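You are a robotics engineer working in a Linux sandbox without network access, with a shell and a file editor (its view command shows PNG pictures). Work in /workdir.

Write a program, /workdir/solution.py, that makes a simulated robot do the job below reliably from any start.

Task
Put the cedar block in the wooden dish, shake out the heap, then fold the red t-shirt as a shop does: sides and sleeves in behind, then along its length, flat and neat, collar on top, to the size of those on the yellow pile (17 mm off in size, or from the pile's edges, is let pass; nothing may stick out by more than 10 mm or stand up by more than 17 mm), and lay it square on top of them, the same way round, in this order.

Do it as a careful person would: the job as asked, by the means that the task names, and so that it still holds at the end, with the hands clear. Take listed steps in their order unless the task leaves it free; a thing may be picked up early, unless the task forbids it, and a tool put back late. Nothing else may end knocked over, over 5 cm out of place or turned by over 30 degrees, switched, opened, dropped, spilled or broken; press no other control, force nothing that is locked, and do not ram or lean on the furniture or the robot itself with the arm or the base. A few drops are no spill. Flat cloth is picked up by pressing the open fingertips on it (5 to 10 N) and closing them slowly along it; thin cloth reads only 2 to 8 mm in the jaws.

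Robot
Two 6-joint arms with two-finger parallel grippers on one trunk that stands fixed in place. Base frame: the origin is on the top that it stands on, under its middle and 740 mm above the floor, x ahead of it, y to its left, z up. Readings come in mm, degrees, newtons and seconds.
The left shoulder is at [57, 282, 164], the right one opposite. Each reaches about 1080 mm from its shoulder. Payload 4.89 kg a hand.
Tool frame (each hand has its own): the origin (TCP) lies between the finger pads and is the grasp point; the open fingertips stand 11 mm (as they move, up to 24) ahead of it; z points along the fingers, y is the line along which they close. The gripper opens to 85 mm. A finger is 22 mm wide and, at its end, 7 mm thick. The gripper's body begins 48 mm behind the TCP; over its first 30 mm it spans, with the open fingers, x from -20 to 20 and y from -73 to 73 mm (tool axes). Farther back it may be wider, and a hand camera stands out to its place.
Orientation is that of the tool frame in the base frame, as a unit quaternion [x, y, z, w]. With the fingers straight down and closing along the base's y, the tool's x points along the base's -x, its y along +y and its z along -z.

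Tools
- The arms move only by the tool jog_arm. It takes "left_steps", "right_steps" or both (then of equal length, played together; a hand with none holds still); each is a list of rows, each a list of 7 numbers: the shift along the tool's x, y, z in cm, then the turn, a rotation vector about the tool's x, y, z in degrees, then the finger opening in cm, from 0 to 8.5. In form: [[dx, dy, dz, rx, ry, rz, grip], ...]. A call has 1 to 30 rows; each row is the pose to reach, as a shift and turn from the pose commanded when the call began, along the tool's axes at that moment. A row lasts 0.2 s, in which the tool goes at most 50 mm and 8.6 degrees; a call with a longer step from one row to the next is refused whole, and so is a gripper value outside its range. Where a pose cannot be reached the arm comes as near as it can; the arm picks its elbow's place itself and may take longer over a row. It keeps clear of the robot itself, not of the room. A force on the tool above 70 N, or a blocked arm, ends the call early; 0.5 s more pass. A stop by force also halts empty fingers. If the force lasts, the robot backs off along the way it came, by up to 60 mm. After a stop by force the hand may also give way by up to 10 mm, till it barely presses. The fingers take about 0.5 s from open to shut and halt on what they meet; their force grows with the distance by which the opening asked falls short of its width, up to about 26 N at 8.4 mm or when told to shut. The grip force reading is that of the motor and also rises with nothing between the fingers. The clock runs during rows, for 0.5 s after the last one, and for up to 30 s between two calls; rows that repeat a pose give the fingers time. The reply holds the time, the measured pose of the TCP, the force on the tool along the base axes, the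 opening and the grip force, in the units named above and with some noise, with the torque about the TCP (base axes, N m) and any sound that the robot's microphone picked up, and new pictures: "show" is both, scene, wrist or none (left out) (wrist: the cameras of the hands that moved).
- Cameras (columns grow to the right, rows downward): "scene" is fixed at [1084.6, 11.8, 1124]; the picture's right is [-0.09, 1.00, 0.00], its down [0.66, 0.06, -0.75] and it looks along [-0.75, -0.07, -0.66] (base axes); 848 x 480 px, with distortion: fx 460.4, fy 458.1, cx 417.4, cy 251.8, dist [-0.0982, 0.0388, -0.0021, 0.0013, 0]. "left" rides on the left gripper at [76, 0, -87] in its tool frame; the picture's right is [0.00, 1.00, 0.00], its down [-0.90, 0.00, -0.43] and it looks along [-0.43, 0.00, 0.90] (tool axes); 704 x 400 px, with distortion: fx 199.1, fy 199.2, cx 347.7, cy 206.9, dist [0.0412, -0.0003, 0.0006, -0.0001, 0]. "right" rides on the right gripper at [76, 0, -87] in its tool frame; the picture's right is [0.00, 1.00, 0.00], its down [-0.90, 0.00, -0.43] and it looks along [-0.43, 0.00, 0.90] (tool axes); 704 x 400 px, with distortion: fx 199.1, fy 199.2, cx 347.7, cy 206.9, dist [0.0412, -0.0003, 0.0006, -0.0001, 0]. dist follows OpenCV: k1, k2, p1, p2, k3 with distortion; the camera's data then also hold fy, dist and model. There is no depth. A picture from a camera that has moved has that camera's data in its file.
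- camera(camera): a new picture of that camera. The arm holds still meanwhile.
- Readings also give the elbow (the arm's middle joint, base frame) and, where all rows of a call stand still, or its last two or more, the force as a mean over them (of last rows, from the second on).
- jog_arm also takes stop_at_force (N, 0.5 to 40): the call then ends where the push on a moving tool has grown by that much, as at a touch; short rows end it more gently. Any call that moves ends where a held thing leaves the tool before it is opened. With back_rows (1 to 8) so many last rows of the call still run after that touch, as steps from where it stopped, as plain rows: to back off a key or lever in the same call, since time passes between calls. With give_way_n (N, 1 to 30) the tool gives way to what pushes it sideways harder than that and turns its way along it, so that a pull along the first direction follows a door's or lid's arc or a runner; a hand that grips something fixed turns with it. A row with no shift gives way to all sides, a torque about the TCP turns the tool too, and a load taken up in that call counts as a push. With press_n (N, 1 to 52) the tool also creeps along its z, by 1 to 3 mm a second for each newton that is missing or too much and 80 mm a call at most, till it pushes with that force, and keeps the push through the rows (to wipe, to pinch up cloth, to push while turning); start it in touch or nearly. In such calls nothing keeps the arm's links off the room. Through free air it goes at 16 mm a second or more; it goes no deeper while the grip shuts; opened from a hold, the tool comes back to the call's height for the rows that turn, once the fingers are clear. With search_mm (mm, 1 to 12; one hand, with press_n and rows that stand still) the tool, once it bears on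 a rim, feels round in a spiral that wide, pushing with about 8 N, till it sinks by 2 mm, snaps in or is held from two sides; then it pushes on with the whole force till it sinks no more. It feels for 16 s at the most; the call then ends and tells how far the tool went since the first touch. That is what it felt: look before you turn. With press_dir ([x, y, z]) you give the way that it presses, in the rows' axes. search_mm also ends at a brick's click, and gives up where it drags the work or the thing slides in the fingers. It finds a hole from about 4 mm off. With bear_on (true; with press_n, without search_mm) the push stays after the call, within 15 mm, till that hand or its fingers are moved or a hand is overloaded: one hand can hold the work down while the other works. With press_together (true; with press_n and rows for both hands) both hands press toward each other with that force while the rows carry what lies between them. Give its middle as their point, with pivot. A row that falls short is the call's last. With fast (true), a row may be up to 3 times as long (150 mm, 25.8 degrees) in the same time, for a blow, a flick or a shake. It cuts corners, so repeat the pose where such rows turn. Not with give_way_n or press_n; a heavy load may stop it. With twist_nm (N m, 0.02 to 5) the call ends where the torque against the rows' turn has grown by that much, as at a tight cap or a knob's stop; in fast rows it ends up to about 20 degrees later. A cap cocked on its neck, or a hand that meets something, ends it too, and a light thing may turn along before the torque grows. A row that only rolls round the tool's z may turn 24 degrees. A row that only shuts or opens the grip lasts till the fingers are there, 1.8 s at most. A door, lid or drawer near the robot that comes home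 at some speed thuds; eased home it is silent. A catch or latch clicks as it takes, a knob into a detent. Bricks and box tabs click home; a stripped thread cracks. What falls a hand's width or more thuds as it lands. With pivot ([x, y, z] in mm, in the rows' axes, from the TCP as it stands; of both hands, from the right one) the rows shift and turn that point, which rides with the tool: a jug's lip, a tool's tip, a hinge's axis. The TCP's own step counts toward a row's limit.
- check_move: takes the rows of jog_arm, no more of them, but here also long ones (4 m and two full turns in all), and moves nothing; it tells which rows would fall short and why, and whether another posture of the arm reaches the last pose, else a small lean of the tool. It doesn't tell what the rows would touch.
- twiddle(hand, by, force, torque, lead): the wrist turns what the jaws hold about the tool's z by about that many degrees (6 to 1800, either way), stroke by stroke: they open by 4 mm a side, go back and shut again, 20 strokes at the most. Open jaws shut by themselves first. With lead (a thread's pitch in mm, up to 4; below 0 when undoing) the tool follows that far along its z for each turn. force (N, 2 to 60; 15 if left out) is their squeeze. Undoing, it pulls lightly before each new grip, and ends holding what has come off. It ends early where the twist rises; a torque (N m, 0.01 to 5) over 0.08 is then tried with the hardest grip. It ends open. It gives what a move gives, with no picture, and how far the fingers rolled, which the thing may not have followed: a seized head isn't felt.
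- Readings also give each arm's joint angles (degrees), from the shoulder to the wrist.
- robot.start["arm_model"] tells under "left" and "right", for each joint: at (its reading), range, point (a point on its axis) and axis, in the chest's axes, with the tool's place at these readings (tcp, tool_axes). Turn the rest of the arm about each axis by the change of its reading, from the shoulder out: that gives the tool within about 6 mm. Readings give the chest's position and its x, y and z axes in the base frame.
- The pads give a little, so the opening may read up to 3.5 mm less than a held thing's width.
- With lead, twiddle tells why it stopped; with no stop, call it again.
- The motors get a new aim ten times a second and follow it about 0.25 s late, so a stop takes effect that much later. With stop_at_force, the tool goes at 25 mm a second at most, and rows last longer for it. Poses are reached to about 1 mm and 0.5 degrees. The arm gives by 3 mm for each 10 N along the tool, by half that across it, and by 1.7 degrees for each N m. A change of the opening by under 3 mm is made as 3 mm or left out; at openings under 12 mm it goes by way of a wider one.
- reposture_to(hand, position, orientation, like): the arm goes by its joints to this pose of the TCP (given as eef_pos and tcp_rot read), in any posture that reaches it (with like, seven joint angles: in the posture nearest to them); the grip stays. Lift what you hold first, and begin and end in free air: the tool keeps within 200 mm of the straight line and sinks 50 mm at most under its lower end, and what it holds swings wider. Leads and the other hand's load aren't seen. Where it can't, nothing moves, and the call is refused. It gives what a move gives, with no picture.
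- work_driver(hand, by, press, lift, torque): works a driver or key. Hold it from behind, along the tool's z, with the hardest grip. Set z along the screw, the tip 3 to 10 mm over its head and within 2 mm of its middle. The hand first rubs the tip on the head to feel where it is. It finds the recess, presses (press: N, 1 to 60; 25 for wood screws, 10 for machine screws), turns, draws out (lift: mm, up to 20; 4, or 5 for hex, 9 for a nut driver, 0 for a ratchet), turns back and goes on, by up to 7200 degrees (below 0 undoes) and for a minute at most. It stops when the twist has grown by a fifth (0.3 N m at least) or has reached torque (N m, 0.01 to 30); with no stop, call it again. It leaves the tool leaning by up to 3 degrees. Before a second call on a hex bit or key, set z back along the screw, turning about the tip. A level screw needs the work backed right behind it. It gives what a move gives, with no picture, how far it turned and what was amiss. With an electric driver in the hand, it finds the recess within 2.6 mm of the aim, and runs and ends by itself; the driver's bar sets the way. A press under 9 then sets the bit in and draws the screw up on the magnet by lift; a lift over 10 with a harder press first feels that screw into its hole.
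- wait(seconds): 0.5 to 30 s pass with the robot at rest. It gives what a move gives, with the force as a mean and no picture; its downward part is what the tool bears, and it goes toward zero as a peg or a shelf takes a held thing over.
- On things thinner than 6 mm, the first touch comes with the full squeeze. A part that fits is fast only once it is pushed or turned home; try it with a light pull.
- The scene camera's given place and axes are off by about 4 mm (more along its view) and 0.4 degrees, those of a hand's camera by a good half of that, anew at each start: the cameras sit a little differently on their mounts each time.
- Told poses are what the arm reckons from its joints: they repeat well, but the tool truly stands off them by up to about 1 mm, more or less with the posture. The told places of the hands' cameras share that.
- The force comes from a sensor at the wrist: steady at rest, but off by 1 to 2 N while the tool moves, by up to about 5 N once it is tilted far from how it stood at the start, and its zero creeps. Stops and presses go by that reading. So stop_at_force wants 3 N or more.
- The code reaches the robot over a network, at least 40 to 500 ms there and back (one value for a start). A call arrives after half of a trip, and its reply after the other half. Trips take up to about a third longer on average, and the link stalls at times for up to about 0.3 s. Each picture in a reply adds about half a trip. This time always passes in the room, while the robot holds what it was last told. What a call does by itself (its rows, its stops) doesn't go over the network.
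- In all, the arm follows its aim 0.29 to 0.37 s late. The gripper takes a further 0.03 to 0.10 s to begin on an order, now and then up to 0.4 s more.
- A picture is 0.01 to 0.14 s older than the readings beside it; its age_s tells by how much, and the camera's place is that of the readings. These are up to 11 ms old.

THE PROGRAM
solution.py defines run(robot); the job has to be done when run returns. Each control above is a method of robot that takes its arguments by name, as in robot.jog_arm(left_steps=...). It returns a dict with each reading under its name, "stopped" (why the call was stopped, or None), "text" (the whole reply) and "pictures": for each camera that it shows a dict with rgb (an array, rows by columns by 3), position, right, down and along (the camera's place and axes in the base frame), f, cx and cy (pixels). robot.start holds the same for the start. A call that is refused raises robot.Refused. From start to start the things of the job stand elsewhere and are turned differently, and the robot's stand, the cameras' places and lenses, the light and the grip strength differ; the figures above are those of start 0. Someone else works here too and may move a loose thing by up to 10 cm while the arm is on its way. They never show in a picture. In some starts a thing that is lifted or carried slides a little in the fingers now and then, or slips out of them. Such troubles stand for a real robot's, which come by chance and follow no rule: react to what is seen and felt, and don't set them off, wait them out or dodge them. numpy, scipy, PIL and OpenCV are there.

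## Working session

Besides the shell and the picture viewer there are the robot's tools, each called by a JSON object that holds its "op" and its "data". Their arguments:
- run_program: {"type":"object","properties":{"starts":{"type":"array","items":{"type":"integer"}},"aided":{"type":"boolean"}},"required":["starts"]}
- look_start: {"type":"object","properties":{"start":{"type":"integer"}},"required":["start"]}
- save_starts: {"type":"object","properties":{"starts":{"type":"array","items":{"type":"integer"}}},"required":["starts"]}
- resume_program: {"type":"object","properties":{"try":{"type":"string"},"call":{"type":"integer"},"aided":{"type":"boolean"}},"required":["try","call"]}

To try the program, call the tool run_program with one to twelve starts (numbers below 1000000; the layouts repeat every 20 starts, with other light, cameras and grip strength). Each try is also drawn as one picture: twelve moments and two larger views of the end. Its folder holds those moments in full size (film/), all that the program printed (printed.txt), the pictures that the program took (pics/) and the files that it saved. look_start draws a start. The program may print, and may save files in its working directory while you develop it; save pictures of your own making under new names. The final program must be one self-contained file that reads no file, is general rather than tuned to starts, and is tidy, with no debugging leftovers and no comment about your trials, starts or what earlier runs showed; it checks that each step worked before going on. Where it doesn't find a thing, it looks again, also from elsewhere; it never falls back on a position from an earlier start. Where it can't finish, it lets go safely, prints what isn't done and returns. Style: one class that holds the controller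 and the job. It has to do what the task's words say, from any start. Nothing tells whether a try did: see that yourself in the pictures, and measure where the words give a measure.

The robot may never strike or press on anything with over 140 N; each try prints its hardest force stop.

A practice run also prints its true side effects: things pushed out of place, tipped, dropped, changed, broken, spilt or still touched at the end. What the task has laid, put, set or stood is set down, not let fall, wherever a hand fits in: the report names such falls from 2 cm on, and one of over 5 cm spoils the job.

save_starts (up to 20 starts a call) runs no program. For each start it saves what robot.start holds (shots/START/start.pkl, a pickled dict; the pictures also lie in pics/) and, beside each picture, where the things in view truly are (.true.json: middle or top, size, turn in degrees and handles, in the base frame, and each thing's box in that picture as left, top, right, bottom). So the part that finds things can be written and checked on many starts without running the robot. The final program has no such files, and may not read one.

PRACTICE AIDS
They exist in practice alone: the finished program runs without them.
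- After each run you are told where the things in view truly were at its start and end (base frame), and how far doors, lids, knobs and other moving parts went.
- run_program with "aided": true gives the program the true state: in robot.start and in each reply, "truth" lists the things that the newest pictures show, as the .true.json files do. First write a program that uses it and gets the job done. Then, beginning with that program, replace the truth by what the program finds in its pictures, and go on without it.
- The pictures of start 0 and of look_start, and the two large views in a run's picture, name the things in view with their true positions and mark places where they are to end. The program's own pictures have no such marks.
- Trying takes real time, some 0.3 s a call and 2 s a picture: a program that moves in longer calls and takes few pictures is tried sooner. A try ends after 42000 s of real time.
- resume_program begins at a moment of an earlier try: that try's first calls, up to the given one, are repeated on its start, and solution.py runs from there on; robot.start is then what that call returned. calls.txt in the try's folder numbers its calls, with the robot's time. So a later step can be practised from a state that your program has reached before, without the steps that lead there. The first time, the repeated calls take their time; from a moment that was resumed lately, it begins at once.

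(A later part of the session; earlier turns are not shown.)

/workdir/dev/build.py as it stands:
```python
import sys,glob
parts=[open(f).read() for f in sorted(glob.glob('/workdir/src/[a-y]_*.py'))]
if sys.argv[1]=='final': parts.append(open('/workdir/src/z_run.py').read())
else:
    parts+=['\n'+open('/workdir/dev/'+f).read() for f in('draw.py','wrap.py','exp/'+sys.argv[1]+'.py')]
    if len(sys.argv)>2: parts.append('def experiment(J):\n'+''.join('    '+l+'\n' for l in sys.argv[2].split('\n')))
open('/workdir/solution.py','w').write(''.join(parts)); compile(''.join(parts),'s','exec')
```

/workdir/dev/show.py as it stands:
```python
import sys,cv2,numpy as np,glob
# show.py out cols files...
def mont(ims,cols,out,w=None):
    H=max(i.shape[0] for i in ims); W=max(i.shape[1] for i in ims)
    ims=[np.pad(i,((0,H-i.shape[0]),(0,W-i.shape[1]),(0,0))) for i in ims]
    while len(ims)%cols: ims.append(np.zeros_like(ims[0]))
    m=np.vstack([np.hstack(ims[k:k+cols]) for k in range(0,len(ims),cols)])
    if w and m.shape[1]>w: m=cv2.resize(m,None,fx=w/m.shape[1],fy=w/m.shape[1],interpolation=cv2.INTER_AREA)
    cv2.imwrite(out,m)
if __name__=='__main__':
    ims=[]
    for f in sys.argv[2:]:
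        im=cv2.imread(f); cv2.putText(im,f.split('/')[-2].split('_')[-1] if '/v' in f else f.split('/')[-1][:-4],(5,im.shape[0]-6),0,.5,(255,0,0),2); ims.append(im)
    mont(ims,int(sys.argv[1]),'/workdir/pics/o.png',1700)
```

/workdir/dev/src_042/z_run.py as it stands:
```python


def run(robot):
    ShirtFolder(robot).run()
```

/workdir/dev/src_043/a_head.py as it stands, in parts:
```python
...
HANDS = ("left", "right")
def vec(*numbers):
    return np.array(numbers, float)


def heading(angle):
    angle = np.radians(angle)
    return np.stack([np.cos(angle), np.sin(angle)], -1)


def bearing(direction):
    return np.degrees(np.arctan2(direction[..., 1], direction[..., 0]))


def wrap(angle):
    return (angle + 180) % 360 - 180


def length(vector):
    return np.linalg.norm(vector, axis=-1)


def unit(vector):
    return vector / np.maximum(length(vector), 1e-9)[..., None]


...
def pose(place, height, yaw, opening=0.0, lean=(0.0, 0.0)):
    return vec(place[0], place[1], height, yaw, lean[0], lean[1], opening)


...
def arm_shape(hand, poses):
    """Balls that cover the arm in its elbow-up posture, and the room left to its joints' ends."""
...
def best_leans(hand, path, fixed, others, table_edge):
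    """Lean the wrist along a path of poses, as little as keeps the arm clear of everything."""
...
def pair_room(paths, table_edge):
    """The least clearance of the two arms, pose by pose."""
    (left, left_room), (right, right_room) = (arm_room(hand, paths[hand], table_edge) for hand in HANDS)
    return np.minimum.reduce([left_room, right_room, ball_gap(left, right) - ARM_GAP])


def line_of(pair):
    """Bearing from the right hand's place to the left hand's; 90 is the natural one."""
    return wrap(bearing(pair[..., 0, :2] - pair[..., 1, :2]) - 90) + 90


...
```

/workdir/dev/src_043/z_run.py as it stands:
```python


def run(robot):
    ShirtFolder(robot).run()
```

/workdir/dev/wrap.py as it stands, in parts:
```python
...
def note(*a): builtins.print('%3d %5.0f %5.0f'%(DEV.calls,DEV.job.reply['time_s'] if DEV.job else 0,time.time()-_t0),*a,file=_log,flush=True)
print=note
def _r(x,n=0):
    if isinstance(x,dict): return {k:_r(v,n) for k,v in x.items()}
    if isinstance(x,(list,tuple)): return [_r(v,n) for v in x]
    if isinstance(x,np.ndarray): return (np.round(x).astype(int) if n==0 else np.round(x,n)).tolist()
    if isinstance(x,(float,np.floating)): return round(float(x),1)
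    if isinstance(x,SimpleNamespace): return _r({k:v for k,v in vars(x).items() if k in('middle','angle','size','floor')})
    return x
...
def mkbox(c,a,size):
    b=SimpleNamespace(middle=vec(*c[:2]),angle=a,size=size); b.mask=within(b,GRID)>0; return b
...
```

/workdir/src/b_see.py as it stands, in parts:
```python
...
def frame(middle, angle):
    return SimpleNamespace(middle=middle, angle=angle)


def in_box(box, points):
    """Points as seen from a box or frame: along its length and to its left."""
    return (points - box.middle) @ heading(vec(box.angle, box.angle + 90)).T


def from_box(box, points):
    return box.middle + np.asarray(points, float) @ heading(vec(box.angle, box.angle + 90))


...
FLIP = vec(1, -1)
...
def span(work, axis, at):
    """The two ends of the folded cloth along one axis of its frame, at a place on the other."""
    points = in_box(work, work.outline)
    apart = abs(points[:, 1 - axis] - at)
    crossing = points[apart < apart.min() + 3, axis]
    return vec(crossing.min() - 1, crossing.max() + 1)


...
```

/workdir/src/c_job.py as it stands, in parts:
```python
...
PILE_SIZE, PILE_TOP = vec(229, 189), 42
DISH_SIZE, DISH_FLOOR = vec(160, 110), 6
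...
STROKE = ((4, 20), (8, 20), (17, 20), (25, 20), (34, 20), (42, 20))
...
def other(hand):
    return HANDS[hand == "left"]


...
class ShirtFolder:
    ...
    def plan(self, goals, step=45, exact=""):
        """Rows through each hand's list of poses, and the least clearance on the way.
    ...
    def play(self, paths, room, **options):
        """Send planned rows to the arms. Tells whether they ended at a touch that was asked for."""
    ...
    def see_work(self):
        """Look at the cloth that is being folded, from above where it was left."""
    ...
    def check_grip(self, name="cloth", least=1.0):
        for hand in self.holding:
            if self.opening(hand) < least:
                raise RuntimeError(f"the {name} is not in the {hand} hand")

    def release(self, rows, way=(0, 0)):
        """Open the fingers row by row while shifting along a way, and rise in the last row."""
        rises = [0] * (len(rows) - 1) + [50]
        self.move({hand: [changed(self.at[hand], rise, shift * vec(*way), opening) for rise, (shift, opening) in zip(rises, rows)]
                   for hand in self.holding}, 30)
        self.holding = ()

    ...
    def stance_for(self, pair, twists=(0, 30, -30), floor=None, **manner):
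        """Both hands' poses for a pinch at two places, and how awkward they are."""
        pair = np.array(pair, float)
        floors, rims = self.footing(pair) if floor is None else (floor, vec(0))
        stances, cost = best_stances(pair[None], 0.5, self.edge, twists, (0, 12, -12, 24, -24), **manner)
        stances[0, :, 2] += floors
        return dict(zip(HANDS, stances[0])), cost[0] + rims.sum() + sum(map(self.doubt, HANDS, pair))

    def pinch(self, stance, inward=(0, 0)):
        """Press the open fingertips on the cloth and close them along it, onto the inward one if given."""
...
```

```bash
cd /workdir; grep -E "find_pile|find_dish|edge|work|==|pinched|release" runs/044_start189/log.txt | cut -c1-190 | tail -32; grep -E "edge|find_dish" runs/044_start189/log.txt; cat dev/wrap.py; grep -h "work " runs/03[0-2]_*/log.txt runs/029*/log.txt runs/034*/log.txt | cut -c1-400
```

```text
 19    34    38 find_dish {'middle': [447, -488], 'angle': 18.4, 'size': [163, 113]}
 22    37    42 find_pile {'middle': [442, 281], 'angle': 200.4, 'size': [221, 186]}
 26    42    48 == draw_out
 28    55   268 pinched l[520, 570, 280, 0, 0, 0] o=85.2 F[0, -1, 0] r[188, 100, 0, 0, 0, 0] o=3.2 F[-1, 2, 11]
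 32    72   517 release l[520, 570, 280, 0, 0, 0] o=85.2 F[0, 0, 0] r[141, 8, 7, 0, 6, 0] o=2.8 F[0, 0, 1]
 35    78   556 == open_up
 38    94   828 pinched l[566, 46, 0, -173, 0, 0] o=3.6 F[-1, -1, 10] r[138, -8, 0, 37, 0, 0] o=5.6 F[-1, 1, 8]
 43   116  1334 release l[182, 58, 7, -72, 0, 0] o=3.6 F[1, -2, 1] r[336, -414, 7, 138, 0, 0] o=2.8 F[1, 2, 3]
 46   124  1391 == relay
 48   138  1602 pinched l[504, -140, 0, -110, 0, 0] o=4.0 F[-1, 0, 5] r[430, -344, 0, 70, 0, 0] o=4.4 F[0, 2, 5]
 52   153  1898 release l[153, 56, 7, -90, 0, 0] o=4.0 F[0, -2, 2] r[153, -180, 7, 90, 16, 16] o=4.4 F[0, 2, 1]
 55   161  1945 == first_side
 58   180  2185 pinched l[147, 22, 0, -18, 0, 0] o=4.0 F[1, 0, 6] r[508, 35, 0, 182, 0, 0] o=4.8 F[-1, 0, 9]
 62   198  2563 release l[244, 60, 7, -98, 0, 0] o=3.6 F[0, 0, 2] r[320, -300, 7, 102, 0, 0] o=4.8 F[1, 0, 3]
 65   205  2610 work one side in dn {'middle': [385, -94], 'angle': 102.5, 'size': [436, 233]} R [-98, -105, -111, -118, -167, -201, -187, -90] L [119, 117, 116, 113, 116, 117, 118, 113]  {'
 65   205  2610 == second_side
 67   214  2683 pinched l[539, 49, 0, -78, 0, 0] o=2.8 F[2, 0, 6] r[503, -266, 0, 102, 0, 0] o=2.0 F[2, 0, 5]
 68   218  2810 release l[328, 2, 12, -78, 0, 0] o=2.8 F[1, 0, 1] r[448, -278, 9, 102, 0, 0] o=2.0 F[0, 0, 0]
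 71   225  2864 work strip dn {'middle': [361, -99], 'angle': 101.6, 'size': [432, 180]} R [-77, -83, -87, -89, -91, -91, -91, -90] L [88, 87, 88, 89, 91, 93, 94, 90]  {'lies_open': 0.51, 't
 90   264  3189 work strip dn {'middle': [360, -99], 'angle': 101.6, 'size': [431, 184]} R [-82, -89, -93, -92, -95, -93, -93, -93] L [91, 92, 91, 90, 92, 93, 95, 93]  {'lies_open': 0.53, 't
 90   264  3189 == collar_down
 93   276  3267 pinched l[400, 81, -1, -169, -1, 5] o=4.0 F[-1, 3, 12] r[250, 56, -1, 11, -13, 3] o=3.6 F[-1, 2, 10]
 94   279  3347 release l[478, -307, 16, -169, 0, 0] o=3.6 F[-1, 0, 1] r[331, -344, 16, 11, 0, 0] o=3.6 F[0, 1, 0]
 98   288  3423 work packet UP {'middle': [386, -262], 'angle': 99.4, 'size': [235, 184]} R [-95, -86, -89, -91, -93, -94, -94, -94] L [84, 88, 90, 91, 93, 93, 95, 97]  {'lies_open': 0.28, '
 98   288  3423 == stack
100   291  3426 find_pile {'middle': [442, 282], 'angle': 200.3, 'size': [221, 187]}
103   303  3520 pinched l[305, -187, 0, 12, -23, -5] o=6.0 F[-1, 3, 12] r[438, -158, 0, 192, 0, 0] o=7.6 F[-1, 4, 17]
105   317  3904 release l[506, 379, 54, -69, 0, 0] o=4.0 F[0, 2, 4] r[556, 252, 54, 111, 0, 0] o=7.2 F[0, 0, 2]
108   323  3969 work packet UP {'middle': [440, 286], 'angle': 20.6, 'size': [246, 198]} R [-93, -96, -101, -100, -100, -99, -98, -95] L [98, 101, 100, 99, 99, 99, 97, 97] ONPILE [7, 8, 10, 
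133   374  4305 STEREO edges 72.0 [56, 62, 70, 70]
154   413  4597 work packet UP {'middle': [440, 286], 'angle': 21.0, 'size': [245, 201]} R [-94, -97, -102, -102, -101, -100, -100, -96] L [101, 101, 100, 99, 100, 100, 101, 99] ONPILE [7, 8
164   428  4636 work packet UP {'middle': [440, 286], 'angle': 21.2, 'size': [244, 201]} R [-94, -98, -102, -102, -101, -101, -100, -97] L [101, 102, 100, 100, 99, 99, 101, 99] ONPILE [7, 8,
  5     5     7 find_dish {'middle': [446, -487], 'angle': 18.4, 'size': [164, 116]}
  5     5     7 edge 624.0
 14    24    27 find_dish {'middle': [448, -485], 'angle': 18.4, 'size': [165, 116]}
 19    34    38 find_dish {'middle': [447, -488], 'angle': 18.4, 'size': [163, 113]}
133   374  4305 STEREO edges 72.0 [56, 62, 70, 70]
import time, builtins, traceback, functools
_log=open('log.txt','w'); _t0=time.time(); DEV=SimpleNamespace(pic=None,n=0,truth={},calls=0,job=None,depth=0,quiet=False)
def note(*a): builtins.print('%3d %5.0f %5.0f'%(DEV.calls,DEV.job.reply['time_s'] if DEV.job else 0,time.time()-_t0),*a,file=_log,flush=True)
print=note
def _r(x,n=0):
    if isinstance(x,dict): return {k:_r(v,n) for k,v in x.items()}
    if isinstance(x,(list,tuple)): return [_r(v,n) for v in x]
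    if isinstance(x,np.ndarray): return (np.round(x).astype(int) if n==0 else np.round(x,n)).tolist()
    if isinstance(x,(float,np.floating)): return round(float(x),1)
    if isinstance(x,SimpleNamespace): return _r({k:v for k,v in vars(x).items() if k in('middle','angle','size','floor')})
    return x
class Spy:
    def __init__(s,r): s.r=r; s.start=r.start; s.Refused=r.Refused
    def __getattr__(s,n):
        def f(**k):
            r=getattr(s.r,n)(**k); DEV.calls+=1
            for l in r['text'].split('\n'):
                if not l.startswith(('time_s','left_','right_','chest','left joints','right joints','picture','stops so','taken','hardest')) and l.strip() and 'as much as was asked' not in l: note('  TEXT',l[:250])
            if r.get('truth'): DEV.truth.update({t['name']+('2' if t['name'].startswith('folded') and t['centre'][2]<20 else ''):t for t in(r['truth']['things'] if isinstance(r['truth'],dict) else r['truth'])})
            if n=='camera': DEV.pic=r['pictures'][k['camera']]
            return r
        return f
def dev_truth():
    t=DEV.truth.get('red t-shirt')
    return t and {k:_r(np.array(t[k])) if k!='lies_open' else t[k] for k in('lies_open','top_z','own_corners','neck') if k in t}
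def dev_save(name,im):
    if not DEV.quiet: cv2.imwrite('v%03d_%s.jpg'%(DEV.calls,name),im)
def dev_state(J): return ' '.join('%s%s o=%.1f F%s'%(h[0],_r(J.at[h][:6]),J.opening(h),_r(np.array(J.reply[h+'_ft_force']))) for h in HANDS)
def hook(name,before=None,after=None):
    f=getattr(ShirtFolder,name)
    @functools.wraps(f)
    def g(J,*a,**k):
        if before: before(J,*a,**k)
        r=f(J,*a,**k)
        if after: after(J,r,*a,**k)
        return r
    setattr(ShirtFolder,name,g)
def mkbox(c,a,size):
    b=SimpleNamespace(middle=vec(*c[:2]),angle=a,size=size); b.mask=within(b,GRID)>0; return b
def scene(J,name): dev_save(name,cv2.resize(np.asarray(J.robot.camera(camera='scene')['pictures']['scene']['rgb'])[200:440,280:640,::-1],None,fx=1.5,fy=1.5,interpolation=cv2.INTER_CUBIC)); note(name,dev_truth())
def _cloth(J,r,p,height=3):
    DEV.cloth=r; DEV.level=height
    if r is not None:
        DEV.cpic=p
        if height==3: note('cloth',dev_shirt(r),'whole' if r.whole else 'CUT',dev_truth())
def _draw(J,pts=(),name='look'):
    c=DEV.cloth
    if not DEV.quiet and DEV.level==3: dev_save(name,dev_draw(DEV.cpic,[border(c.mask),dev_out(c.fit)],pts,'%d %s %s\n%s'%(DEV.calls,name,DEV.truth.get('red t-shirt',{}).get('lies_open',''),dev_shirt(c)),box=(J.edge-640,J.edge+30,-520,280),s=2.4))
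def _work(J,w):
    st=np.linspace(-w.size[0]/2+35,w.size[0]/2-35,8); sp=np.array([span(w,1,u) for u in st]); g=frame(J.pile.middle,J.pile.angle+180); near=length(w.middle-J.pile.middle)<60; q=in_box(g,w.outline)
    ex='' if not near else 'ONPILE %s off %s turn %.1f'%(_r((np.array([q.max(0),-q.min(0)])-PILE_SIZE/2).T.ravel()),_r(in_box(g,w.middle)),wrap(w.angle-g.angle))
    note('work',w.stage,'UP' if DEV.cloth.face_up else 'dn',_r(w),'R',_r(sp[:,0]),'L',_r(sp[:,1]),ex,dev_truth())
    if not DEV.quiet:
        b=J.pile if near else w; R=from_box(b,np.array([(1,1),(1,-1),(-1,-1),(-1,1)])*(PILE_SIZE if near else w.size)/2); h=270 if w.size[0]>300 else 170; m=w.middle
        dev_save('work',dev_draw(DEV.cpic,[R[:1],R],(),'%d %s %s z%s\n%s'%(DEV.calls,w.stage,_r(w.size),DEV.truth.get('red t-shirt',{}).get('top_z',''),ex[7:]),height=DEV.level,box=(m[0]-h,m[0]+h,m[1]-h,m[1]+h),s=h/165))
DEV.level=0; DEV.step=''
hook('find_cloth',after=_cloth); hook('see_work',after=_work)
for _n in('find_pile','find_dish','find_block'): hook(_n,after=lambda J,r,p,n=_n:note(n,_r(r)))
hook('relay',before=lambda J,*s:setattr(DEV,'step','relay'))
hook('pinch',before=lambda J,*a,**k:DEV.step=='relay' and note('== relay'))
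for _n in('draw_out','open_up','take_block','first_side','second_side','collar_down','stack','tow'): hook(_n,before=lambda J,*a,n=_n,**k:(setattr(DEV,'step',n),note('==',DEV.step)))
hook('pinch',before=lambda J,st,*a,**k:_draw(J,[st[h][:2] for h in HANDS if h in st],DEV.step),after=lambda J,r,*a,**k:note('pinched',dev_state(J)))
hook('hang',after=lambda J,r,*a,**k:note('hung',_r(J.hold()),dev_state(J)))
hook('plan_lay',after=lambda J,r,*a,**k:note('lay at',_r(r[0])))
hook('release',before=lambda J,*a,**k:note('release',dev_state(J)))
hook('survey',after=lambda J,r:note('edge',J.edge))
hook('play',before=lambda J,p,room,**k:room<0 and note('  room',_r(room),{h:[_r(q[0]),_r(q[-1])] for h,q in p.items()}))
_relief=relief
def relief(*a):
    h=_relief(*a); note('relief',_r(np.percentile(h,[5,50,90,98,100])),dev_truth()); return h
hook('carry',before=lambda J,st,*a,**k:DEV.step=='stack' and note('route',_r(J.hold()),_r(np.array(st)[:,:4])))
def run(robot):
    J=DEV.job=ShirtFolder(Spy(robot))
    try: experiment(J); builtins.print('ok',round(J.reply['time_s']),round(time.time()-_t0))
    except Exception as e:
        note(traceback.format_exc()); builtins.print('FAIL',repr(e)[:150],round(J.reply['time_s']),round(time.time()-_t0))
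def _tight(J,p,room,**k):
    if room<-3 and len(p)==2:
        r=pair_room(p,J.edge); i=r.argmin()
        for j in range(max(i-2,0),min(i+3,len(r))): note('   tight',j,len(r),_r(p['left'][j,:6]),_r(p['right'][j,:6]),_r(r[j]),[_r(arm_room(h,p[h][[j]],J.edge)[1]) for h in HANDS])
hook('play',before=_tight)
  2   211   173 work strip dn {'middle': [352, -105], 'angle': 101.2, 'size': [437, 177]} R [-82, -85, -87, -90, -89, -89, -88, -87] L [90, 88, 87, 88, 89, 88, 90, 92]  {'lies_open': 0.51, 'top_z': 23, 'own_corners': [[430, -308, 10], [388, -305, 18], [376, 41, 14], [279, -7, 18]], 'neck': [321, 98, 2]}
 10   234   313 work packet UP {'middle': [376, -233], 'angle': 100.7, 'size': [234, 183]} R [-86, -86, -87, -91, -91, -92, -90, -90] L [88, 89, 90, 91, 92, 93, 95, 95]  {'lies_open': 0.27, 'top_z': 41, 'own_corners': [[431, -301, 9], [388, -302, 14], [421, -246, 20], [349, -213, 16]], 'neck': [402, -327, 2]}
  2   211     2 work strip dn {'middle': [352, -105], 'angle': 101.2, 'size': [437, 177]} R [-82, -85, -88, -90, -89, -88, -88, -87] L [90, 88, 87, 88, 89, 88, 91, 91]  {'lies_open': 0.51, 'top_z': 23, 'own_corners': [[430, -308, 10], [388, -305, 18], [376, 41, 14], [279, -7, 18]], 'neck': [321, 98, 2]}
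 10   234   130 work packet UP {'middle': [380, -231], 'angle': 100.3, 'size': [215, 183]} R [-88, -91, -93, -93, -92, -94, -91, -89] L [92, 90, 90, 91, 91, 91, 92, 92]  {'lies_open': 0.26, 'top_z': 40, 'own_corners': [[441, -325, 11], [392, -327, 14], [432, -252, 15], [352, -194, 13]], 'neck': [404, -321, 13]}
  2   211     2 work strip dn {'middle': [352, -105], 'angle': 101.2, 'size': [437, 177]} R [-82, -85, -88, -90, -89, -88, -88, -87] L [90, 88, 87, 88, 89, 88, 91, 91]  {'lies_open': 0.51, 'top_z': 23, 'own_corners': [[430, -308, 10], [388, -305, 18], [376, 41, 14], [279, -7, 18]], 'neck': [321, 98, 2]}
 10   232   197 work packet UP {'middle': [379, -237], 'angle': 97.9, 'size': [224, 178]} R [-89, -89, -88, -89, -90, -90, -91, -92] L [87, 89, 88, 89, 89, 90, 89, 92]  {'lies_open': 0.26, 'top_z': 36, 'own_corners': [[433, -312, 10], [386, -312, 12], [434, -273, 15], [336, -239, 9]], 'neck': [400, -329, 2]}
  2   189  1908 work one side in dn {'middle': [381, -99], 'angle': 101.5, 'size': [441, 237]} R [-100, -105, -111, -118, -167, -207, -184, -99] L [123, 119, 118, 118, 118, 118, 119, 121]  {'lies_open': 0.73, 'top_z': 21, 'own_corners': [[519, -293, 2], [384, -305, 18], [375, 44, 14], [570, 54, 4]], 'neck': [318, 99, 2]}
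 23   209  2122 work strip dn {'middle': [352, -105], 'angle': 101.0, 'size': [437, 177]} R [-83, -85, -88, -89, -89, -88, -88, -87] L [89, 86, 86, 88, 89, 88, 90, 92]  {'lies_open': 0.51, 'top_z': 23, 'own_corners': [[430, -308, 10], [388, -305, 18], [376, 41, 14], [279, -7, 18]], 'neck': [321, 98, 2]}
 46   241  2450 work packet UP {'middle': [382, -273], 'angle': 107.7, 'size': [232, 185]} R [-81, -88, -95, -96, -94, -93, -92, -93] L [93, 94, 94, 92, 92, 93, 92, 92]  {'lies_open': 0.28, 'top_z': 53, 'own_corners': [[433, -327, 9], [393, -331, 11], [432, -301, 18], [394, -198, 6]], 'neck': [415, -369, 2]}
  2   189     3 work one side in dn {'middle': [381, -99], 'angle': 101.5, 'size': [441, 237]} R [-99, -106, -111, -117, -167, -206, -184, -100] L [122, 119, 118, 118, 119, 118, 120, 121]  {'lies_open': 0.73, 'top_z': 21, 'own_corners': [[519, -293, 2], [384, -305, 18], [375, 44, 14], [570, 54, 4]], 'neck': [318, 99, 2]}
  8   204   155 work None dn {'middle': [352, -104], 'angle': 99.0, 'size': [432, 179]} R [-76, -82, -86, -88, -90, -91, -91, -93] L [88, 86, 86, 88, 91, 92, 96, 98]  {'lies_open': 0.51, 'top_z': 24, 'own_corners': [[416, -305, 16], [383, -304, 18], [374, 41, 12], [295, 10, 17]], 'neck': [322, 98, 2]}
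 16   226   354 work packet UP {'middle': [370, -238], 'angle': 93.3, 'size': [220, 180]} R [-95, -92, -89, -90, -90, -91, -94, -91] L [88, 89, 89, 90, 91, 91, 92, 93]  {'lies_open': 0.26, 'top_z': 43, 'own_corners': [[413, -310, 10], [380, -314, 13], [414, -272, 28], [403, -253, 5]], 'neck': [387, -334, 2]}
 26   254   694 work packet UP {'middle': [457, 213], 'angle': -29.1, 'size': [218, 188]} R [-98, -96, -94, -94, -94, -95, -95, -90] L [97, 95, 94, 95, 94, 93, 93, 93] ASTRAY 7.5 off [4.4, -3.9] turn 1.8 out 13.1 {'lies_open': 0.28, 'top_z': 78, 'own_corners': [[349, 212, 51], [374, 253, 51], [394, 200, 65], [406, 192, 46]], 'neck': [361, 261, 49]}
```

```bash
cd /workdir; cp -r src dev/src_044; cat > dev/exp/lab2.py <<'E'
def setup(J):
    J.edge=624.; J.pile=mkbox((442,281),200.4,PILE_SIZE); J.dish=mkbox((447,-488),18.4,DISH_SIZE); J.work=frame(vec(361,-99),101.6); DEV.step='fold'
def trial(J,tops=(.37,.37),n=6,p=2,skew=0,side=0,lead=0,share_in=1,L=245):
    """tops: (+v hand, -v hand)"""
    setup(J); work=J.see_work()
    low, high = (np.median([span(work, 1, u).mean() for u in stations]) for stations in ((-190, -175, -150), (130, 150, 170)))
    fold = work.size[0] / 2 - L
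    feet = np.array([(span(work, 0, high + v)[1] - 27, high + v) for v in (76,-76)])
    option=(feet, feet * -FLIP + (2 * fold, low - high - 2)); choices=[]
    for order in ([0, 1], [1, 0]):
        feet, targets = from_box(work, option)[:, order]
        way = unit((targets - feet).sum(0))
        twist = wrap(2 * (bearing(way) + 90 - line_of(feet))) / 2
        stance, cost = J.stance_for(feet - way * 14, (twist,), -1.5, lean=-5 * way, drift=10 * way)
        choices.append((cost, stance, way, targets, order))
    _, stance, way, targets, order = min(choices, key=lambda choice: choice[0])
    J.pinch(stance, way); arcs={}; S=np.linspace(0,1,3*n+1)[1:]; v=heading(work.angle+90)
    for hand,target,k in zip(HANDS,targets,order):
        start=J.at[hand]; chord=target-start[:2]; s=S+lead*(k-.5)*np.sin(np.pi*S)
        arcs[hand]=np.array([pose(start[:2]+chord*(1-np.cos(np.pi*f))/2+side*v*np.sin(np.pi*f**2),tops[k]*length(chord)*np.sin(np.pi*f)**p*(1+skew*np.cos(np.pi*f))+16*f**.5,start[3],0,start[4:6]*(1-f)) for f in s])
    a,b=(arcs[HANDS[order.index(k)]] for k in(0,1)); W=length(a[-1,:2]-b[-1,:2]); d=a[:,:3]-b[:,:3]; across=d[:,:2]@v; need=across-np.sqrt(np.maximum(W**2-(length(d)**2-across**2),1)); need=np.maximum(need,0)
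    b[:,:2]+=np.outer(need*share_in,v); a[:,:2]-=np.outer(need*(1-share_in),v)
    keep=np.arange(2,3*n,3); full={h:np.vstack([J.at[h],arcs[h]]) for h in HANDS}; fixed=np.zeros(3*n+1,bool); fixed[0]=True
    for h in HANDS:
        if pair_room(full,J.edge)[1:].min()<12: full[h]=best_leans(h,full[h],fixed,arm_shape(other(h),full[other(h)])[0],J.edge)
    paths={h:full[h][1:][[*keep,-1]] for h in HANDS}; note('paths',{h:_r(paths[h][:,:6]) for h in HANDS},_r(pair_room(full,J.edge)))
    t=J.reply['time_s']; J.play(paths,pair_room(full,J.edge).min(),fast=True); note('took',J.reply['time_s']-t)
    J.check_grip(); J.release(STROKE,way); J.work=frame(from_box(work,(fold-L/2-15,0)),work.angle)
    w=J.see_work(); T=DEV.truth['red t-shirt']; C=np.array(T['own_corners'])
    msg='RESULT %s z%d size %s turn %.1f hems %s cuffs %s'%(dict(tops=tops,n=n,p=p,skew=skew,side=side,lead=lead),T['top_z'],_r(w.size),w.angle-work.angle,_r(in_box(w,C[:2,:2])),_r(in_box(w,C[2:,:2]))); note(msg); builtins.print(msg)
E
python3 dev/build.py lab2 "trial(J,tops=(.36,.18))"
```

```text
(no output)
```

{"op": "resume_program", "data": {"try": "044_start189", "call": 70, "aided": true}}

```text
start 189: the program ran to its end; ended at 251 s after 10 calls; force stops 0; side effects: none; picture: runs/045_start189/film.png
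truly, at the start (base frame, mm): cedar block middle [458.0, 291.0, 51.0], turned 125.0 degrees; wooden dish top [445.0, -482.0, 5.0], turned 108.0 degrees; red t-shirt middle [153.0, 196.0, 31.0], its own corners (two of the hem, then the upper outer ends) [[217.0, 176.0, 2.0], [161.0, 191.0, 1.0], [153.0, 298.0, 1.0], [180.0, 107.0, 1.0]], the middle of its top edge [60.0, 237.0, 2.0], 21% lying open; folded child t-shirt middle [441.0, 285.0, 31.0], turned 111.0 degrees; folded child t-shirt middle [443.0, 289.0, 10.0], turned 110.0 degrees
truly, at the end (base frame, mm): cedar block middle [447.0, -485.0, 14.0], turned -162.0 degrees; wooden dish top [445.0, -482.0, 5.0], turned 108.0 degrees; red t-shirt middle [392.0, -250.0, 13.0], its own corners (two of the hem, then the upper outer ends) [[444.0, -333.0, 9.0], [375.0, -328.0, 6.0], [452.0, -285.0, 16.0], [360.0, -274.0, 9.0]], the middle of its top edge [404.0, -365.0, 3.0], 28% lying open; folded child t-shirt middle [441.0, 285.0, 31.0], turned 111.0 degrees; folded child t-shirt middle [443.0, 289.0, 10.0], turned 110.0 degrees; wooden dish middle [445.0, -482.0, 12.0], turned 108.0 degrees
RESULT {'tops': (0.36, 0.18), 'n': 6, 'p': 2, 'skew': 0, 'side': 0, 'lead': 0} z37 size [233, 184] turn -4.7 hems [[-70, -39], [-57, 29]] cuffs [[-23, -52], [-2, 38]]
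ok 250 1769
```

```bash
cd /workdir; cut -c1-900 runs/045_start189/log.txt; python3 dev/build.py lab2 "trial(J,tops=(.37,.37))"
```

```text
  2   227  1618 work strip dn {'middle': [361, -99], 'angle': 101.5, 'size': [433, 180]} R [-78, -84, -88, -89, -91, -91, -90, -91] L [88, 87, 88, 89, 91, 94, 94, 90]  {'lies_open': 0.51, 'top_z': 30, 'own_corners': [[428, -295, 16], [376, -299, 8], [383, 43, 17], [300, 10, 20]], 'neck': [310, 113, 2]}
  5   238  1673 pinched l[400, 81, -1, -168, -1, 5] o=4.4 F[-1, 3, 12] r[249, 58, -1, 12, -13, 3] o=5.2 F[-1, 3, 9]
  5   238  1673 paths {'left': [[404, 55, 24, -168, 0, 6], [409, -18, 62, -168, 0, 0], [419, -116, 82, -168, 0, 0], [448, -211, 66, -168, 0, 0], [472, -280, 32, -168, 0, 0], [479, -305, 16, -168, 0, 0], [479, -305, 16, -168, 0, 0]], 'right': [[255, 31, 43, 12, -8, 0], [270, -42, 120, 12, 8, -10], [290, -142, 159, 12, 10, -22], [311, -243, 124, 12, 2, -6], [326, -316, 51, 12, 0, 0], [331, -343, 16, 12, 0, 0], [331, -343, 16, 12, 0, 0]]} [31, 54, 41, 36, 26, 24, 18, 9, 10, 16, 20, 23, 32, 37, 33, 33, 30, 24, 22]
  6   241  1718 took 2.5
  6   241  1718 release l[479, -305, 16, -168, 0, 0] o=3.6 F[-1, 0, 3] r[331, -343, 16, 12, 0, 0] o=5.6 F[0, 1, 2]
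 10   250  1769 work packet UP {'middle': [397, -268], 'angle': 96.8, 'size': [233, 184]} R [-91, -89, -86, -91, -92, -93, -94, -96] L [86, 92, 92, 91, 92, 93, 94, 99]  {'lies_open': 0.28, 'top_z': 37, 'own_corners': [[444, -333, 9], [375, -328, 6], [452, -285, 16], [360, -274, 9]], 'neck': [404, -365, 3]}
 10   250  1769 RESULT {'tops': (0.36, 0.18), 'n': 6, 'p': 2, 'skew': 0, 'side': 0, 'lead': 0} z37 size [233, 184] turn -4.7 hems [[-70, -39], [-57, 29]] cuffs [[-23, -52], [-2, 38]]
```

{"op": "resume_program", "data": {"try": "044_start189", "call": 70, "aided": true}}

```text
start 189: the program ran to its end; ended at 251 s after 10 calls; force stops 0; side effects: none; picture: runs/046_start189/film.png
truly, at the start (base frame, mm): cedar block middle [458.0, 291.0, 51.0], turned 125.0 degrees; wooden dish top [445.0, -482.0, 5.0], turned 108.0 degrees; red t-shirt middle [153.0, 196.0, 31.0], its own corners (two of the hem, then the upper outer ends) [[217.0, 176.0, 2.0], [161.0, 191.0, 1.0], [153.0, 298.0, 1.0], [180.0, 107.0, 1.0]], the middle of its top edge [60.0, 237.0, 2.0], 21% lying open; folded child t-shirt middle [441.0, 285.0, 31.0], turned 111.0 degrees; folded child t-shirt middle [443.0, 289.0, 10.0], turned 110.0 degrees
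truly, at the end (base frame, mm): cedar block middle [447.0, -485.0, 14.0], turned -162.0 degrees; wooden dish top [445.0, -482.0, 5.0], turned 108.0 degrees; red t-shirt middle [388.0, -237.0, 14.0], its own corners (two of the hem, then the upper outer ends) [[439.0, -302.0, 10.0], [376.0, -302.0, 5.0], [446.0, -275.0, 21.0], [442.0, -258.0, 10.0]], the middle of its top edge [405.0, -360.0, 4.0], 28% lying open; folded child t-shirt middle [441.0, 285.0, 31.0], turned 111.0 degrees; folded child t-shirt middle [443.0, 289.0, 10.0], turned 110.0 degrees; wooden dish middle [445.0, -482.0, 12.0], turned 108.0 degrees
RESULT {'tops': (0.37, 0.37), 'n': 6, 'p': 2, 'skew': 0, 'side': 0, 'lead': 0} z37 size [236, 182] turn -0.4 hems [[-56, -39], [-44, 23]] cuffs [[-31, -51], [-13, -50]]
ok 251 149
```

```bash
cd /workdir; python3 dev/build.py lab2 "trial(J,tops=(.46,.30))"
```

```text
(no output)
```

{"op": "resume_program", "data": {"try": "044_start189", "call": 70, "aided": true}}

```text
start 189: the program ran to its end; ended at 239 s after 6 calls; force stops 0; side effects: child tee is still touched; picture: runs/047_start189/film.png
truly, at the start (base frame, mm): cedar block middle [458.0, 291.0, 51.0], turned 125.0 degrees; wooden dish top [445.0, -482.0, 5.0], turned 108.0 degrees; red t-shirt middle [153.0, 196.0, 31.0], its own corners (two of the hem, then the upper outer ends) [[217.0, 176.0, 2.0], [161.0, 191.0, 1.0], [153.0, 298.0, 1.0], [180.0, 107.0, 1.0]], the middle of its top edge [60.0, 237.0, 2.0], 21% lying open; folded child t-shirt middle [441.0, 285.0, 31.0], turned 111.0 degrees; folded child t-shirt middle [443.0, 289.0, 10.0], turned 110.0 degrees
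truly, at the end (base frame, mm): cedar block middle [447.0, -485.0, 14.0], turned -162.0 degrees; wooden dish top [445.0, -482.0, 5.0], turned 108.0 degrees; red t-shirt middle [354.0, -80.0, 7.0], its own corners (two of the hem, then the upper outer ends) [[429.0, -292.0, 16.0], [375.0, -298.0, 8.0], [385.0, 45.0, 13.0], [302.0, 13.0, 19.0]], the middle of its top edge [314.0, 89.0, 6.0], 49% lying open; folded child t-shirt middle [441.0, 285.0, 31.0], turned 111.0 degrees; folded child t-shirt middle [443.0, 289.0, 10.0], turned 110.0 degrees; project board middle [230.0, -60.0, -273.0], turned 90.0 degrees; thumb nut middle [330.0, 115.0, -403.0], turned 90.0 degrees; control knob middle [358.0, 0.0, -400.0], turned 90.0 degrees; amplifier plinth middle [240.0, -60.0, -372.0], turned 90.0 degrees; thumb nut middle [330.0, 171.0, -403.0], turned 90.0 degrees
FAIL RuntimeError('row 2 steps farther than a row can; nothing moved') 238 66
```

```bash
cd /workdir; python3 dev/build.py lab2 "trial(J,tops=(.28,.28),skew=.4)"
```

```text
(no output)
```

{"op": "resume_program", "data": {"try": "044_start189", "call": 70, "aided": true}}

```text
start 189: the program ran to its end; ended at 251 s after 10 calls; force stops 0; side effects: none; picture: runs/048_start189/film.png
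truly, at the start (base frame, mm): cedar block middle [458.0, 291.0, 51.0], turned 125.0 degrees; wooden dish top [445.0, -482.0, 5.0], turned 108.0 degrees; red t-shirt middle [153.0, 196.0, 31.0], its own corners (two of the hem, then the upper outer ends) [[217.0, 176.0, 2.0], [161.0, 191.0, 1.0], [153.0, 298.0, 1.0], [180.0, 107.0, 1.0]], the middle of its top edge [60.0, 237.0, 2.0], 21% lying open; folded child t-shirt middle [441.0, 285.0, 31.0], turned 111.0 degrees; folded child t-shirt middle [443.0, 289.0, 10.0], turned 110.0 degrees
truly, at the end (base frame, mm): cedar block middle [447.0, -485.0, 14.0], turned -162.0 degrees; wooden dish top [445.0, -482.0, 5.0], turned 108.0 degrees; red t-shirt middle [384.0, -250.0, 13.0], its own corners (two of the hem, then the upper outer ends) [[440.0, -328.0, 10.0], [377.0, -329.0, 5.0], [447.0, -280.0, 16.0], [390.0, -268.0, 5.0]], the middle of its top edge [405.0, -364.0, 2.0], 28% lying open; folded child t-shirt middle [441.0, 285.0, 31.0], turned 111.0 degrees; folded child t-shirt middle [443.0, 289.0, 10.0], turned 110.0 degrees; wooden dish middle [445.0, -482.0, 12.0], turned 108.0 degrees
RESULT {'tops': (0.28, 0.28), 'n': 6, 'p': 2, 'skew': 0.4, 'side': 0, 'lead': 0} z34 size [229, 187] turn -2.5 hems [[-67, -42], [-58, 21]] cuffs [[-21, -56], [0, -2]]
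ok 250 144
```

```bash
cd /workdir; python3 dev/build.py lab2 "trial(J,tops=(.37,.37),side=45)"
```

```text
(no output)
```

{"op": "resume_program", "data": {"try": "044_start189", "call": 70, "aided": true}}

```text
start 189: the program ran to its end; ended at 239 s after 6 calls; force stops 0; side effects: child tee is still touched; picture: runs/049_start189/film.png
truly, at the start (base frame, mm): cedar block middle [458.0, 291.0, 51.0], turned 125.0 degrees; wooden dish top [445.0, -482.0, 5.0], turned 108.0 degrees; red t-shirt middle [153.0, 196.0, 31.0], its own corners (two of the hem, then the upper outer ends) [[217.0, 176.0, 2.0], [161.0, 191.0, 1.0], [153.0, 298.0, 1.0], [180.0, 107.0, 1.0]], the middle of its top edge [60.0, 237.0, 2.0], 21% lying open; folded child t-shirt middle [441.0, 285.0, 31.0], turned 111.0 degrees; folded child t-shirt middle [443.0, 289.0, 10.0], turned 110.0 degrees
truly, at the end (base frame, mm): cedar block middle [447.0, -485.0, 14.0], turned -162.0 degrees; wooden dish top [445.0, -482.0, 5.0], turned 108.0 degrees; red t-shirt middle [354.0, -79.0, 7.0], its own corners (two of the hem, then the upper outer ends) [[429.0, -292.0, 16.0], [375.0, -297.0, 8.0], [385.0, 46.0, 12.0], [301.0, 14.0, 19.0]], the middle of its top edge [314.0, 91.0, 6.0], 49% lying open; folded child t-shirt middle [441.0, 285.0, 31.0], turned 111.0 degrees; folded child t-shirt middle [443.0, 289.0, 10.0], turned 110.0 degrees; project board middle [230.0, -60.0, -273.0], turned 90.0 degrees; thumb nut middle [330.0, 115.0, -403.0], turned 90.0 degrees; control knob middle [358.0, 0.0, -400.0], turned 90.0 degrees; amplifier plinth middle [240.0, -60.0, -372.0], turned 90.0 degrees; thumb nut middle [330.0, 171.0, -403.0], turned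 90.0 degrees
FAIL RuntimeError('row 2 steps farther than a row can; nothing moved') 238 60
```

```bash
cd /workdir; python3 dev/show.py 5 runs/04[5-9]_*/v010_work.jpg
```

```text
(no output)
```

View /workdir/pics/o.png

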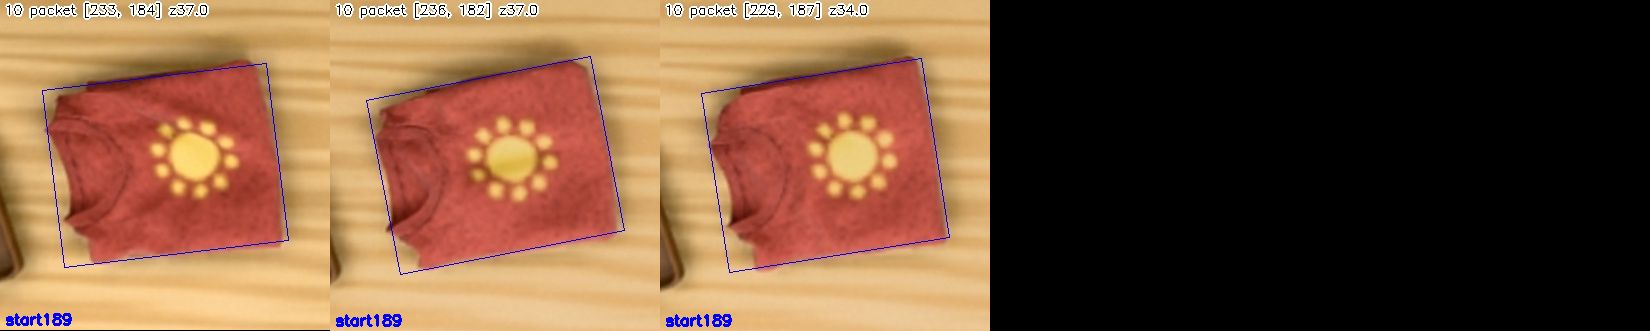

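```bash
cd /workdir; python3 - <<'E'
s=open('dev/exp/lab2.py').read()
a=s.index("    keep=np.arange"); b=s.index("    t=J.reply['time_s']")
s=s[:a]+"""    paths,room=J.plan({h:list(arcs[h]) for h in HANDS}); paths={h:np.vstack([q[::-3][::-1],q[-1]]) for h,q in paths.items()}; note('paths',{h:_r(paths[h][:,:6]) for h in HANDS},room)
"""+s[b:].replace("pair_room(full,J.edge).min()","room")
open('dev/exp/lab2.py','w').write(s)
E
python3 dev/build.py lab2 "trial(J,tops=(.42,.27))"
```

```text
(no output)
```

{"op": "resume_program", "data": {"try": "044_start189", "call": 70, "aided": true}}

```text
start 189: the program ran to its end; ended at 251 s after 10 calls; force stops 0; side effects: none; picture: runs/050_start189/film.png
truly, at the start (base frame, mm): cedar block middle [458.0, 291.0, 51.0], turned 125.0 degrees; wooden dish top [445.0, -482.0, 5.0], turned 108.0 degrees; red t-shirt middle [153.0, 196.0, 31.0], its own corners (two of the hem, then the upper outer ends) [[217.0, 176.0, 2.0], [161.0, 191.0, 1.0], [153.0, 298.0, 1.0], [180.0, 107.0, 1.0]], the middle of its top edge [60.0, 237.0, 2.0], 21% lying open; folded child t-shirt middle [441.0, 285.0, 31.0], turned 111.0 degrees; folded child t-shirt middle [443.0, 289.0, 10.0], turned 110.0 degrees
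truly, at the end (base frame, mm): cedar block middle [447.0, -485.0, 14.0], turned -162.0 degrees; wooden dish top [445.0, -482.0, 5.0], turned 108.0 degrees; red t-shirt middle [387.0, -242.0, 14.0], its own corners (two of the hem, then the upper outer ends) [[445.0, -307.0, 9.0], [381.0, -314.0, 7.0], [451.0, -280.0, 15.0], [395.0, -266.0, 5.0]], the middle of its top edge [403.0, -359.0, 10.0], 27% lying open; folded child t-shirt middle [441.0, 285.0, 31.0], turned 111.0 degrees; folded child t-shirt middle [443.0, 289.0, 10.0], turned 110.0 degrees; wooden dish middle [445.0, -482.0, 12.0], turned 108.0 degrees
RESULT {'tops': (0.42, 0.27), 'n': 6, 'p': 2, 'skew': 0, 'side': 0, 'lead': 0} z39 size [231, 185] turn -0.6 hems [[-58, -42], [-53, 22]] cuffs [[-33, -53], [-8, -1]]
ok 251 138
```

```bash
cd /workdir; python3 dev/build.py lab2 "trial(J,tops=(.37,.37),side=45)"
```

```text
(no output)
```

{"op": "resume_program", "data": {"try": "044_start189", "call": 70, "aided": true}}

```text
start 189: the program ran to its end; ended at 252 s after 10 calls; force stops 0; side effects: none; picture: runs/051_start189/film.png
truly, at the start (base frame, mm): cedar block middle [458.0, 291.0, 51.0], turned 125.0 degrees; wooden dish top [445.0, -482.0, 5.0], turned 108.0 degrees; red t-shirt middle [153.0, 196.0, 31.0], its own corners (two of the hem, then the upper outer ends) [[217.0, 176.0, 2.0], [161.0, 191.0, 1.0], [153.0, 298.0, 1.0], [180.0, 107.0, 1.0]], the middle of its top edge [60.0, 237.0, 2.0], 21% lying open; folded child t-shirt middle [441.0, 285.0, 31.0], turned 111.0 degrees; folded child t-shirt middle [443.0, 289.0, 10.0], turned 110.0 degrees
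truly, at the end (base frame, mm): cedar block middle [447.0, -485.0, 14.0], turned -162.0 degrees; wooden dish top [445.0, -482.0, 5.0], turned 108.0 degrees; red t-shirt middle [385.0, -246.0, 13.0], its own corners (two of the hem, then the upper outer ends) [[464.0, -298.0, 8.0], [400.0, -317.0, 6.0], [440.0, -276.0, 15.0], [419.0, -275.0, 5.0]], the middle of its top edge [402.0, -363.0, 2.0], 29% lying open; folded child t-shirt middle [441.0, 285.0, 31.0], turned 111.0 degrees; folded child t-shirt middle [443.0, 289.0, 10.0], turned 110.0 degrees; wooden dish middle [445.0, -482.0, 12.0], turned 108.0 degrees
RESULT {'tops': (0.37, 0.37), 'n': 6, 'p': 2, 'skew': 0, 'side': 45, 'lead': 0} z35 size [232, 197] turn 7.7 hems [[-58, -54], [-55, 12]] cuffs [[-29, -39], [-21, -19]]
ok 251 141
```

```bash
cd /workdir; python3 dev/build.py lab2 "trial(J,tops=(.34,.34),lead=-.12)"
```

```text
(no output)
```

```bash
cd /workdir; python3 dev/build.py lab2 "trial(J,tops=(.34,.34),lead=.12)"
```

```text
(no output)
```

{"op": "resume_program", "data": {"try": "044_start189", "call": 70, "aided": true}}

```text
start 189: the program ran to its end; ended at 251 s after 10 calls; force stops 0; side effects: none; picture: runs/052_start189/film.png
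truly, at the start (base frame, mm): cedar block middle [458.0, 291.0, 51.0], turned 125.0 degrees; wooden dish top [445.0, -482.0, 5.0], turned 108.0 degrees; red t-shirt middle [153.0, 196.0, 31.0], its own corners (two of the hem, then the upper outer ends) [[217.0, 176.0, 2.0], [161.0, 191.0, 1.0], [153.0, 298.0, 1.0], [180.0, 107.0, 1.0]], the middle of its top edge [60.0, 237.0, 2.0], 21% lying open; folded child t-shirt middle [441.0, 285.0, 31.0], turned 111.0 degrees; folded child t-shirt middle [443.0, 289.0, 10.0], turned 110.0 degrees
truly, at the end (base frame, mm): cedar block middle [447.0, -485.0, 14.0], turned -162.0 degrees; wooden dish top [445.0, -482.0, 5.0], turned 108.0 degrees; red t-shirt middle [384.0, -245.0, 13.0], its own corners (two of the hem, then the upper outer ends) [[443.0, -313.0, 8.0], [380.0, -317.0, 6.0], [442.0, -280.0, 17.0], [404.0, -277.0, 5.0]], the middle of its top edge [402.0, -359.0, 2.0], 28% lying open; folded child t-shirt middle [441.0, 285.0, 31.0], turned 111.0 degrees; folded child t-shirt middle [443.0, 289.0, 10.0], turned 110.0 degrees; wooden dish middle [445.0, -482.0, 12.0], turned 108.0 degrees
RESULT {'tops': (0.34, 0.34), 'n': 6, 'p': 2, 'skew': 0, 'side': 0, 'lead': 0.12} z36 size [230, 189] turn 0.6 hems [[-64, -41], [-54, 21]] cuffs [[-31, -47], [-20, -11]]
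ok 251 139
```

```bash
cd /workdir; python3 dev/show.py 5 runs/05[0-9]_*/v*_work.jpg; grep -h paths runs/05*/log.txt
```

```text
  5   238    58 paths {'left': [[402, 69, 18, -169, 0, 8], [408, 23, 61, -169, 0, 1], [412, -17, 89, -169, 0, 0], [425, -115, 118, -169, 0, 0], [451, -210, 93, -169, 0, 0], [472, -280, 41, -169, 0, 0], [478, -306, 16, -169, 0, 0], [478, -306, 16, -169, 0, 0]], 'right': [[252, 44, 25, 11, -10, 0], [262, -3, 93, 11, 4, -8], [270, -43, 137, 11, 16, -16], [290, -143, 182, 11, 10, -22], [310, -242, 141, 11, 2, -6], [325, -315, 57, 11, 0, 0], [330, -341, 16, 11, 0, 0], [330, -341, 16, 11, 0, 0]]} 11.849334716796875
  5   238    59 paths {'left': [[400, 78, 8, -168, 0, 8], [402, 34, 68, -168, 0, 2], [404, -4, 106, -168, 0, 0], [405, -50, 139, -168, 0, 0], [409, -136, 155, -168, 0, 0], [415, -218, 123, -168, 0, 0], [437, -287, 51, -168, 0, 0], [478, -305, 16, -168, 0, 0], [478, -305, 16, -168, 0, 0]], 'right': [[249, 55, 8, 12, -14, 0], [252, 10, 70, 12, 0, -6], [254, -30, 110, 12, 12, -13], [256, -78, 144, 12, 22, -22], [260, -167, 161, 12, 13, -19], [267, -252, 127, 12, 2, -6], [289, -324, 52, 12, 0, 0], [331, -343, 16, 12, 0, 0], [331, -343, 16, 12, 0, 0]]} 11.845306396484375
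  5   238    61 paths {'left': [[404, 45, 52, -169, 0, 8], [408, -30, 117, -169, 1, 7], [414, -83, 141, -169, 6, 2], [427, -152, 141, -169, 8, 0], [449, -238, 94, -169, 6, 0], [472, -289, 38, -169, 0, 0], [478, -306, 16, -169, 0, 0], [478, -306, 16, -169, 0, 0]], 'right': [[253, 38, 30, 11, -8, 0], [262, -5, 80, 11, -3, -5], [270, -43, 112, 11, 8, -16], [282, -105, 144, 11, 14, -24], [304, -213, 133, 11, 2, -10], [323, -304, 61, 11, 0, -2], [330, -341, 16, 11, 0, 0], [330, -341, 16, 11, 0, 0]]} 9.292755126953125
```

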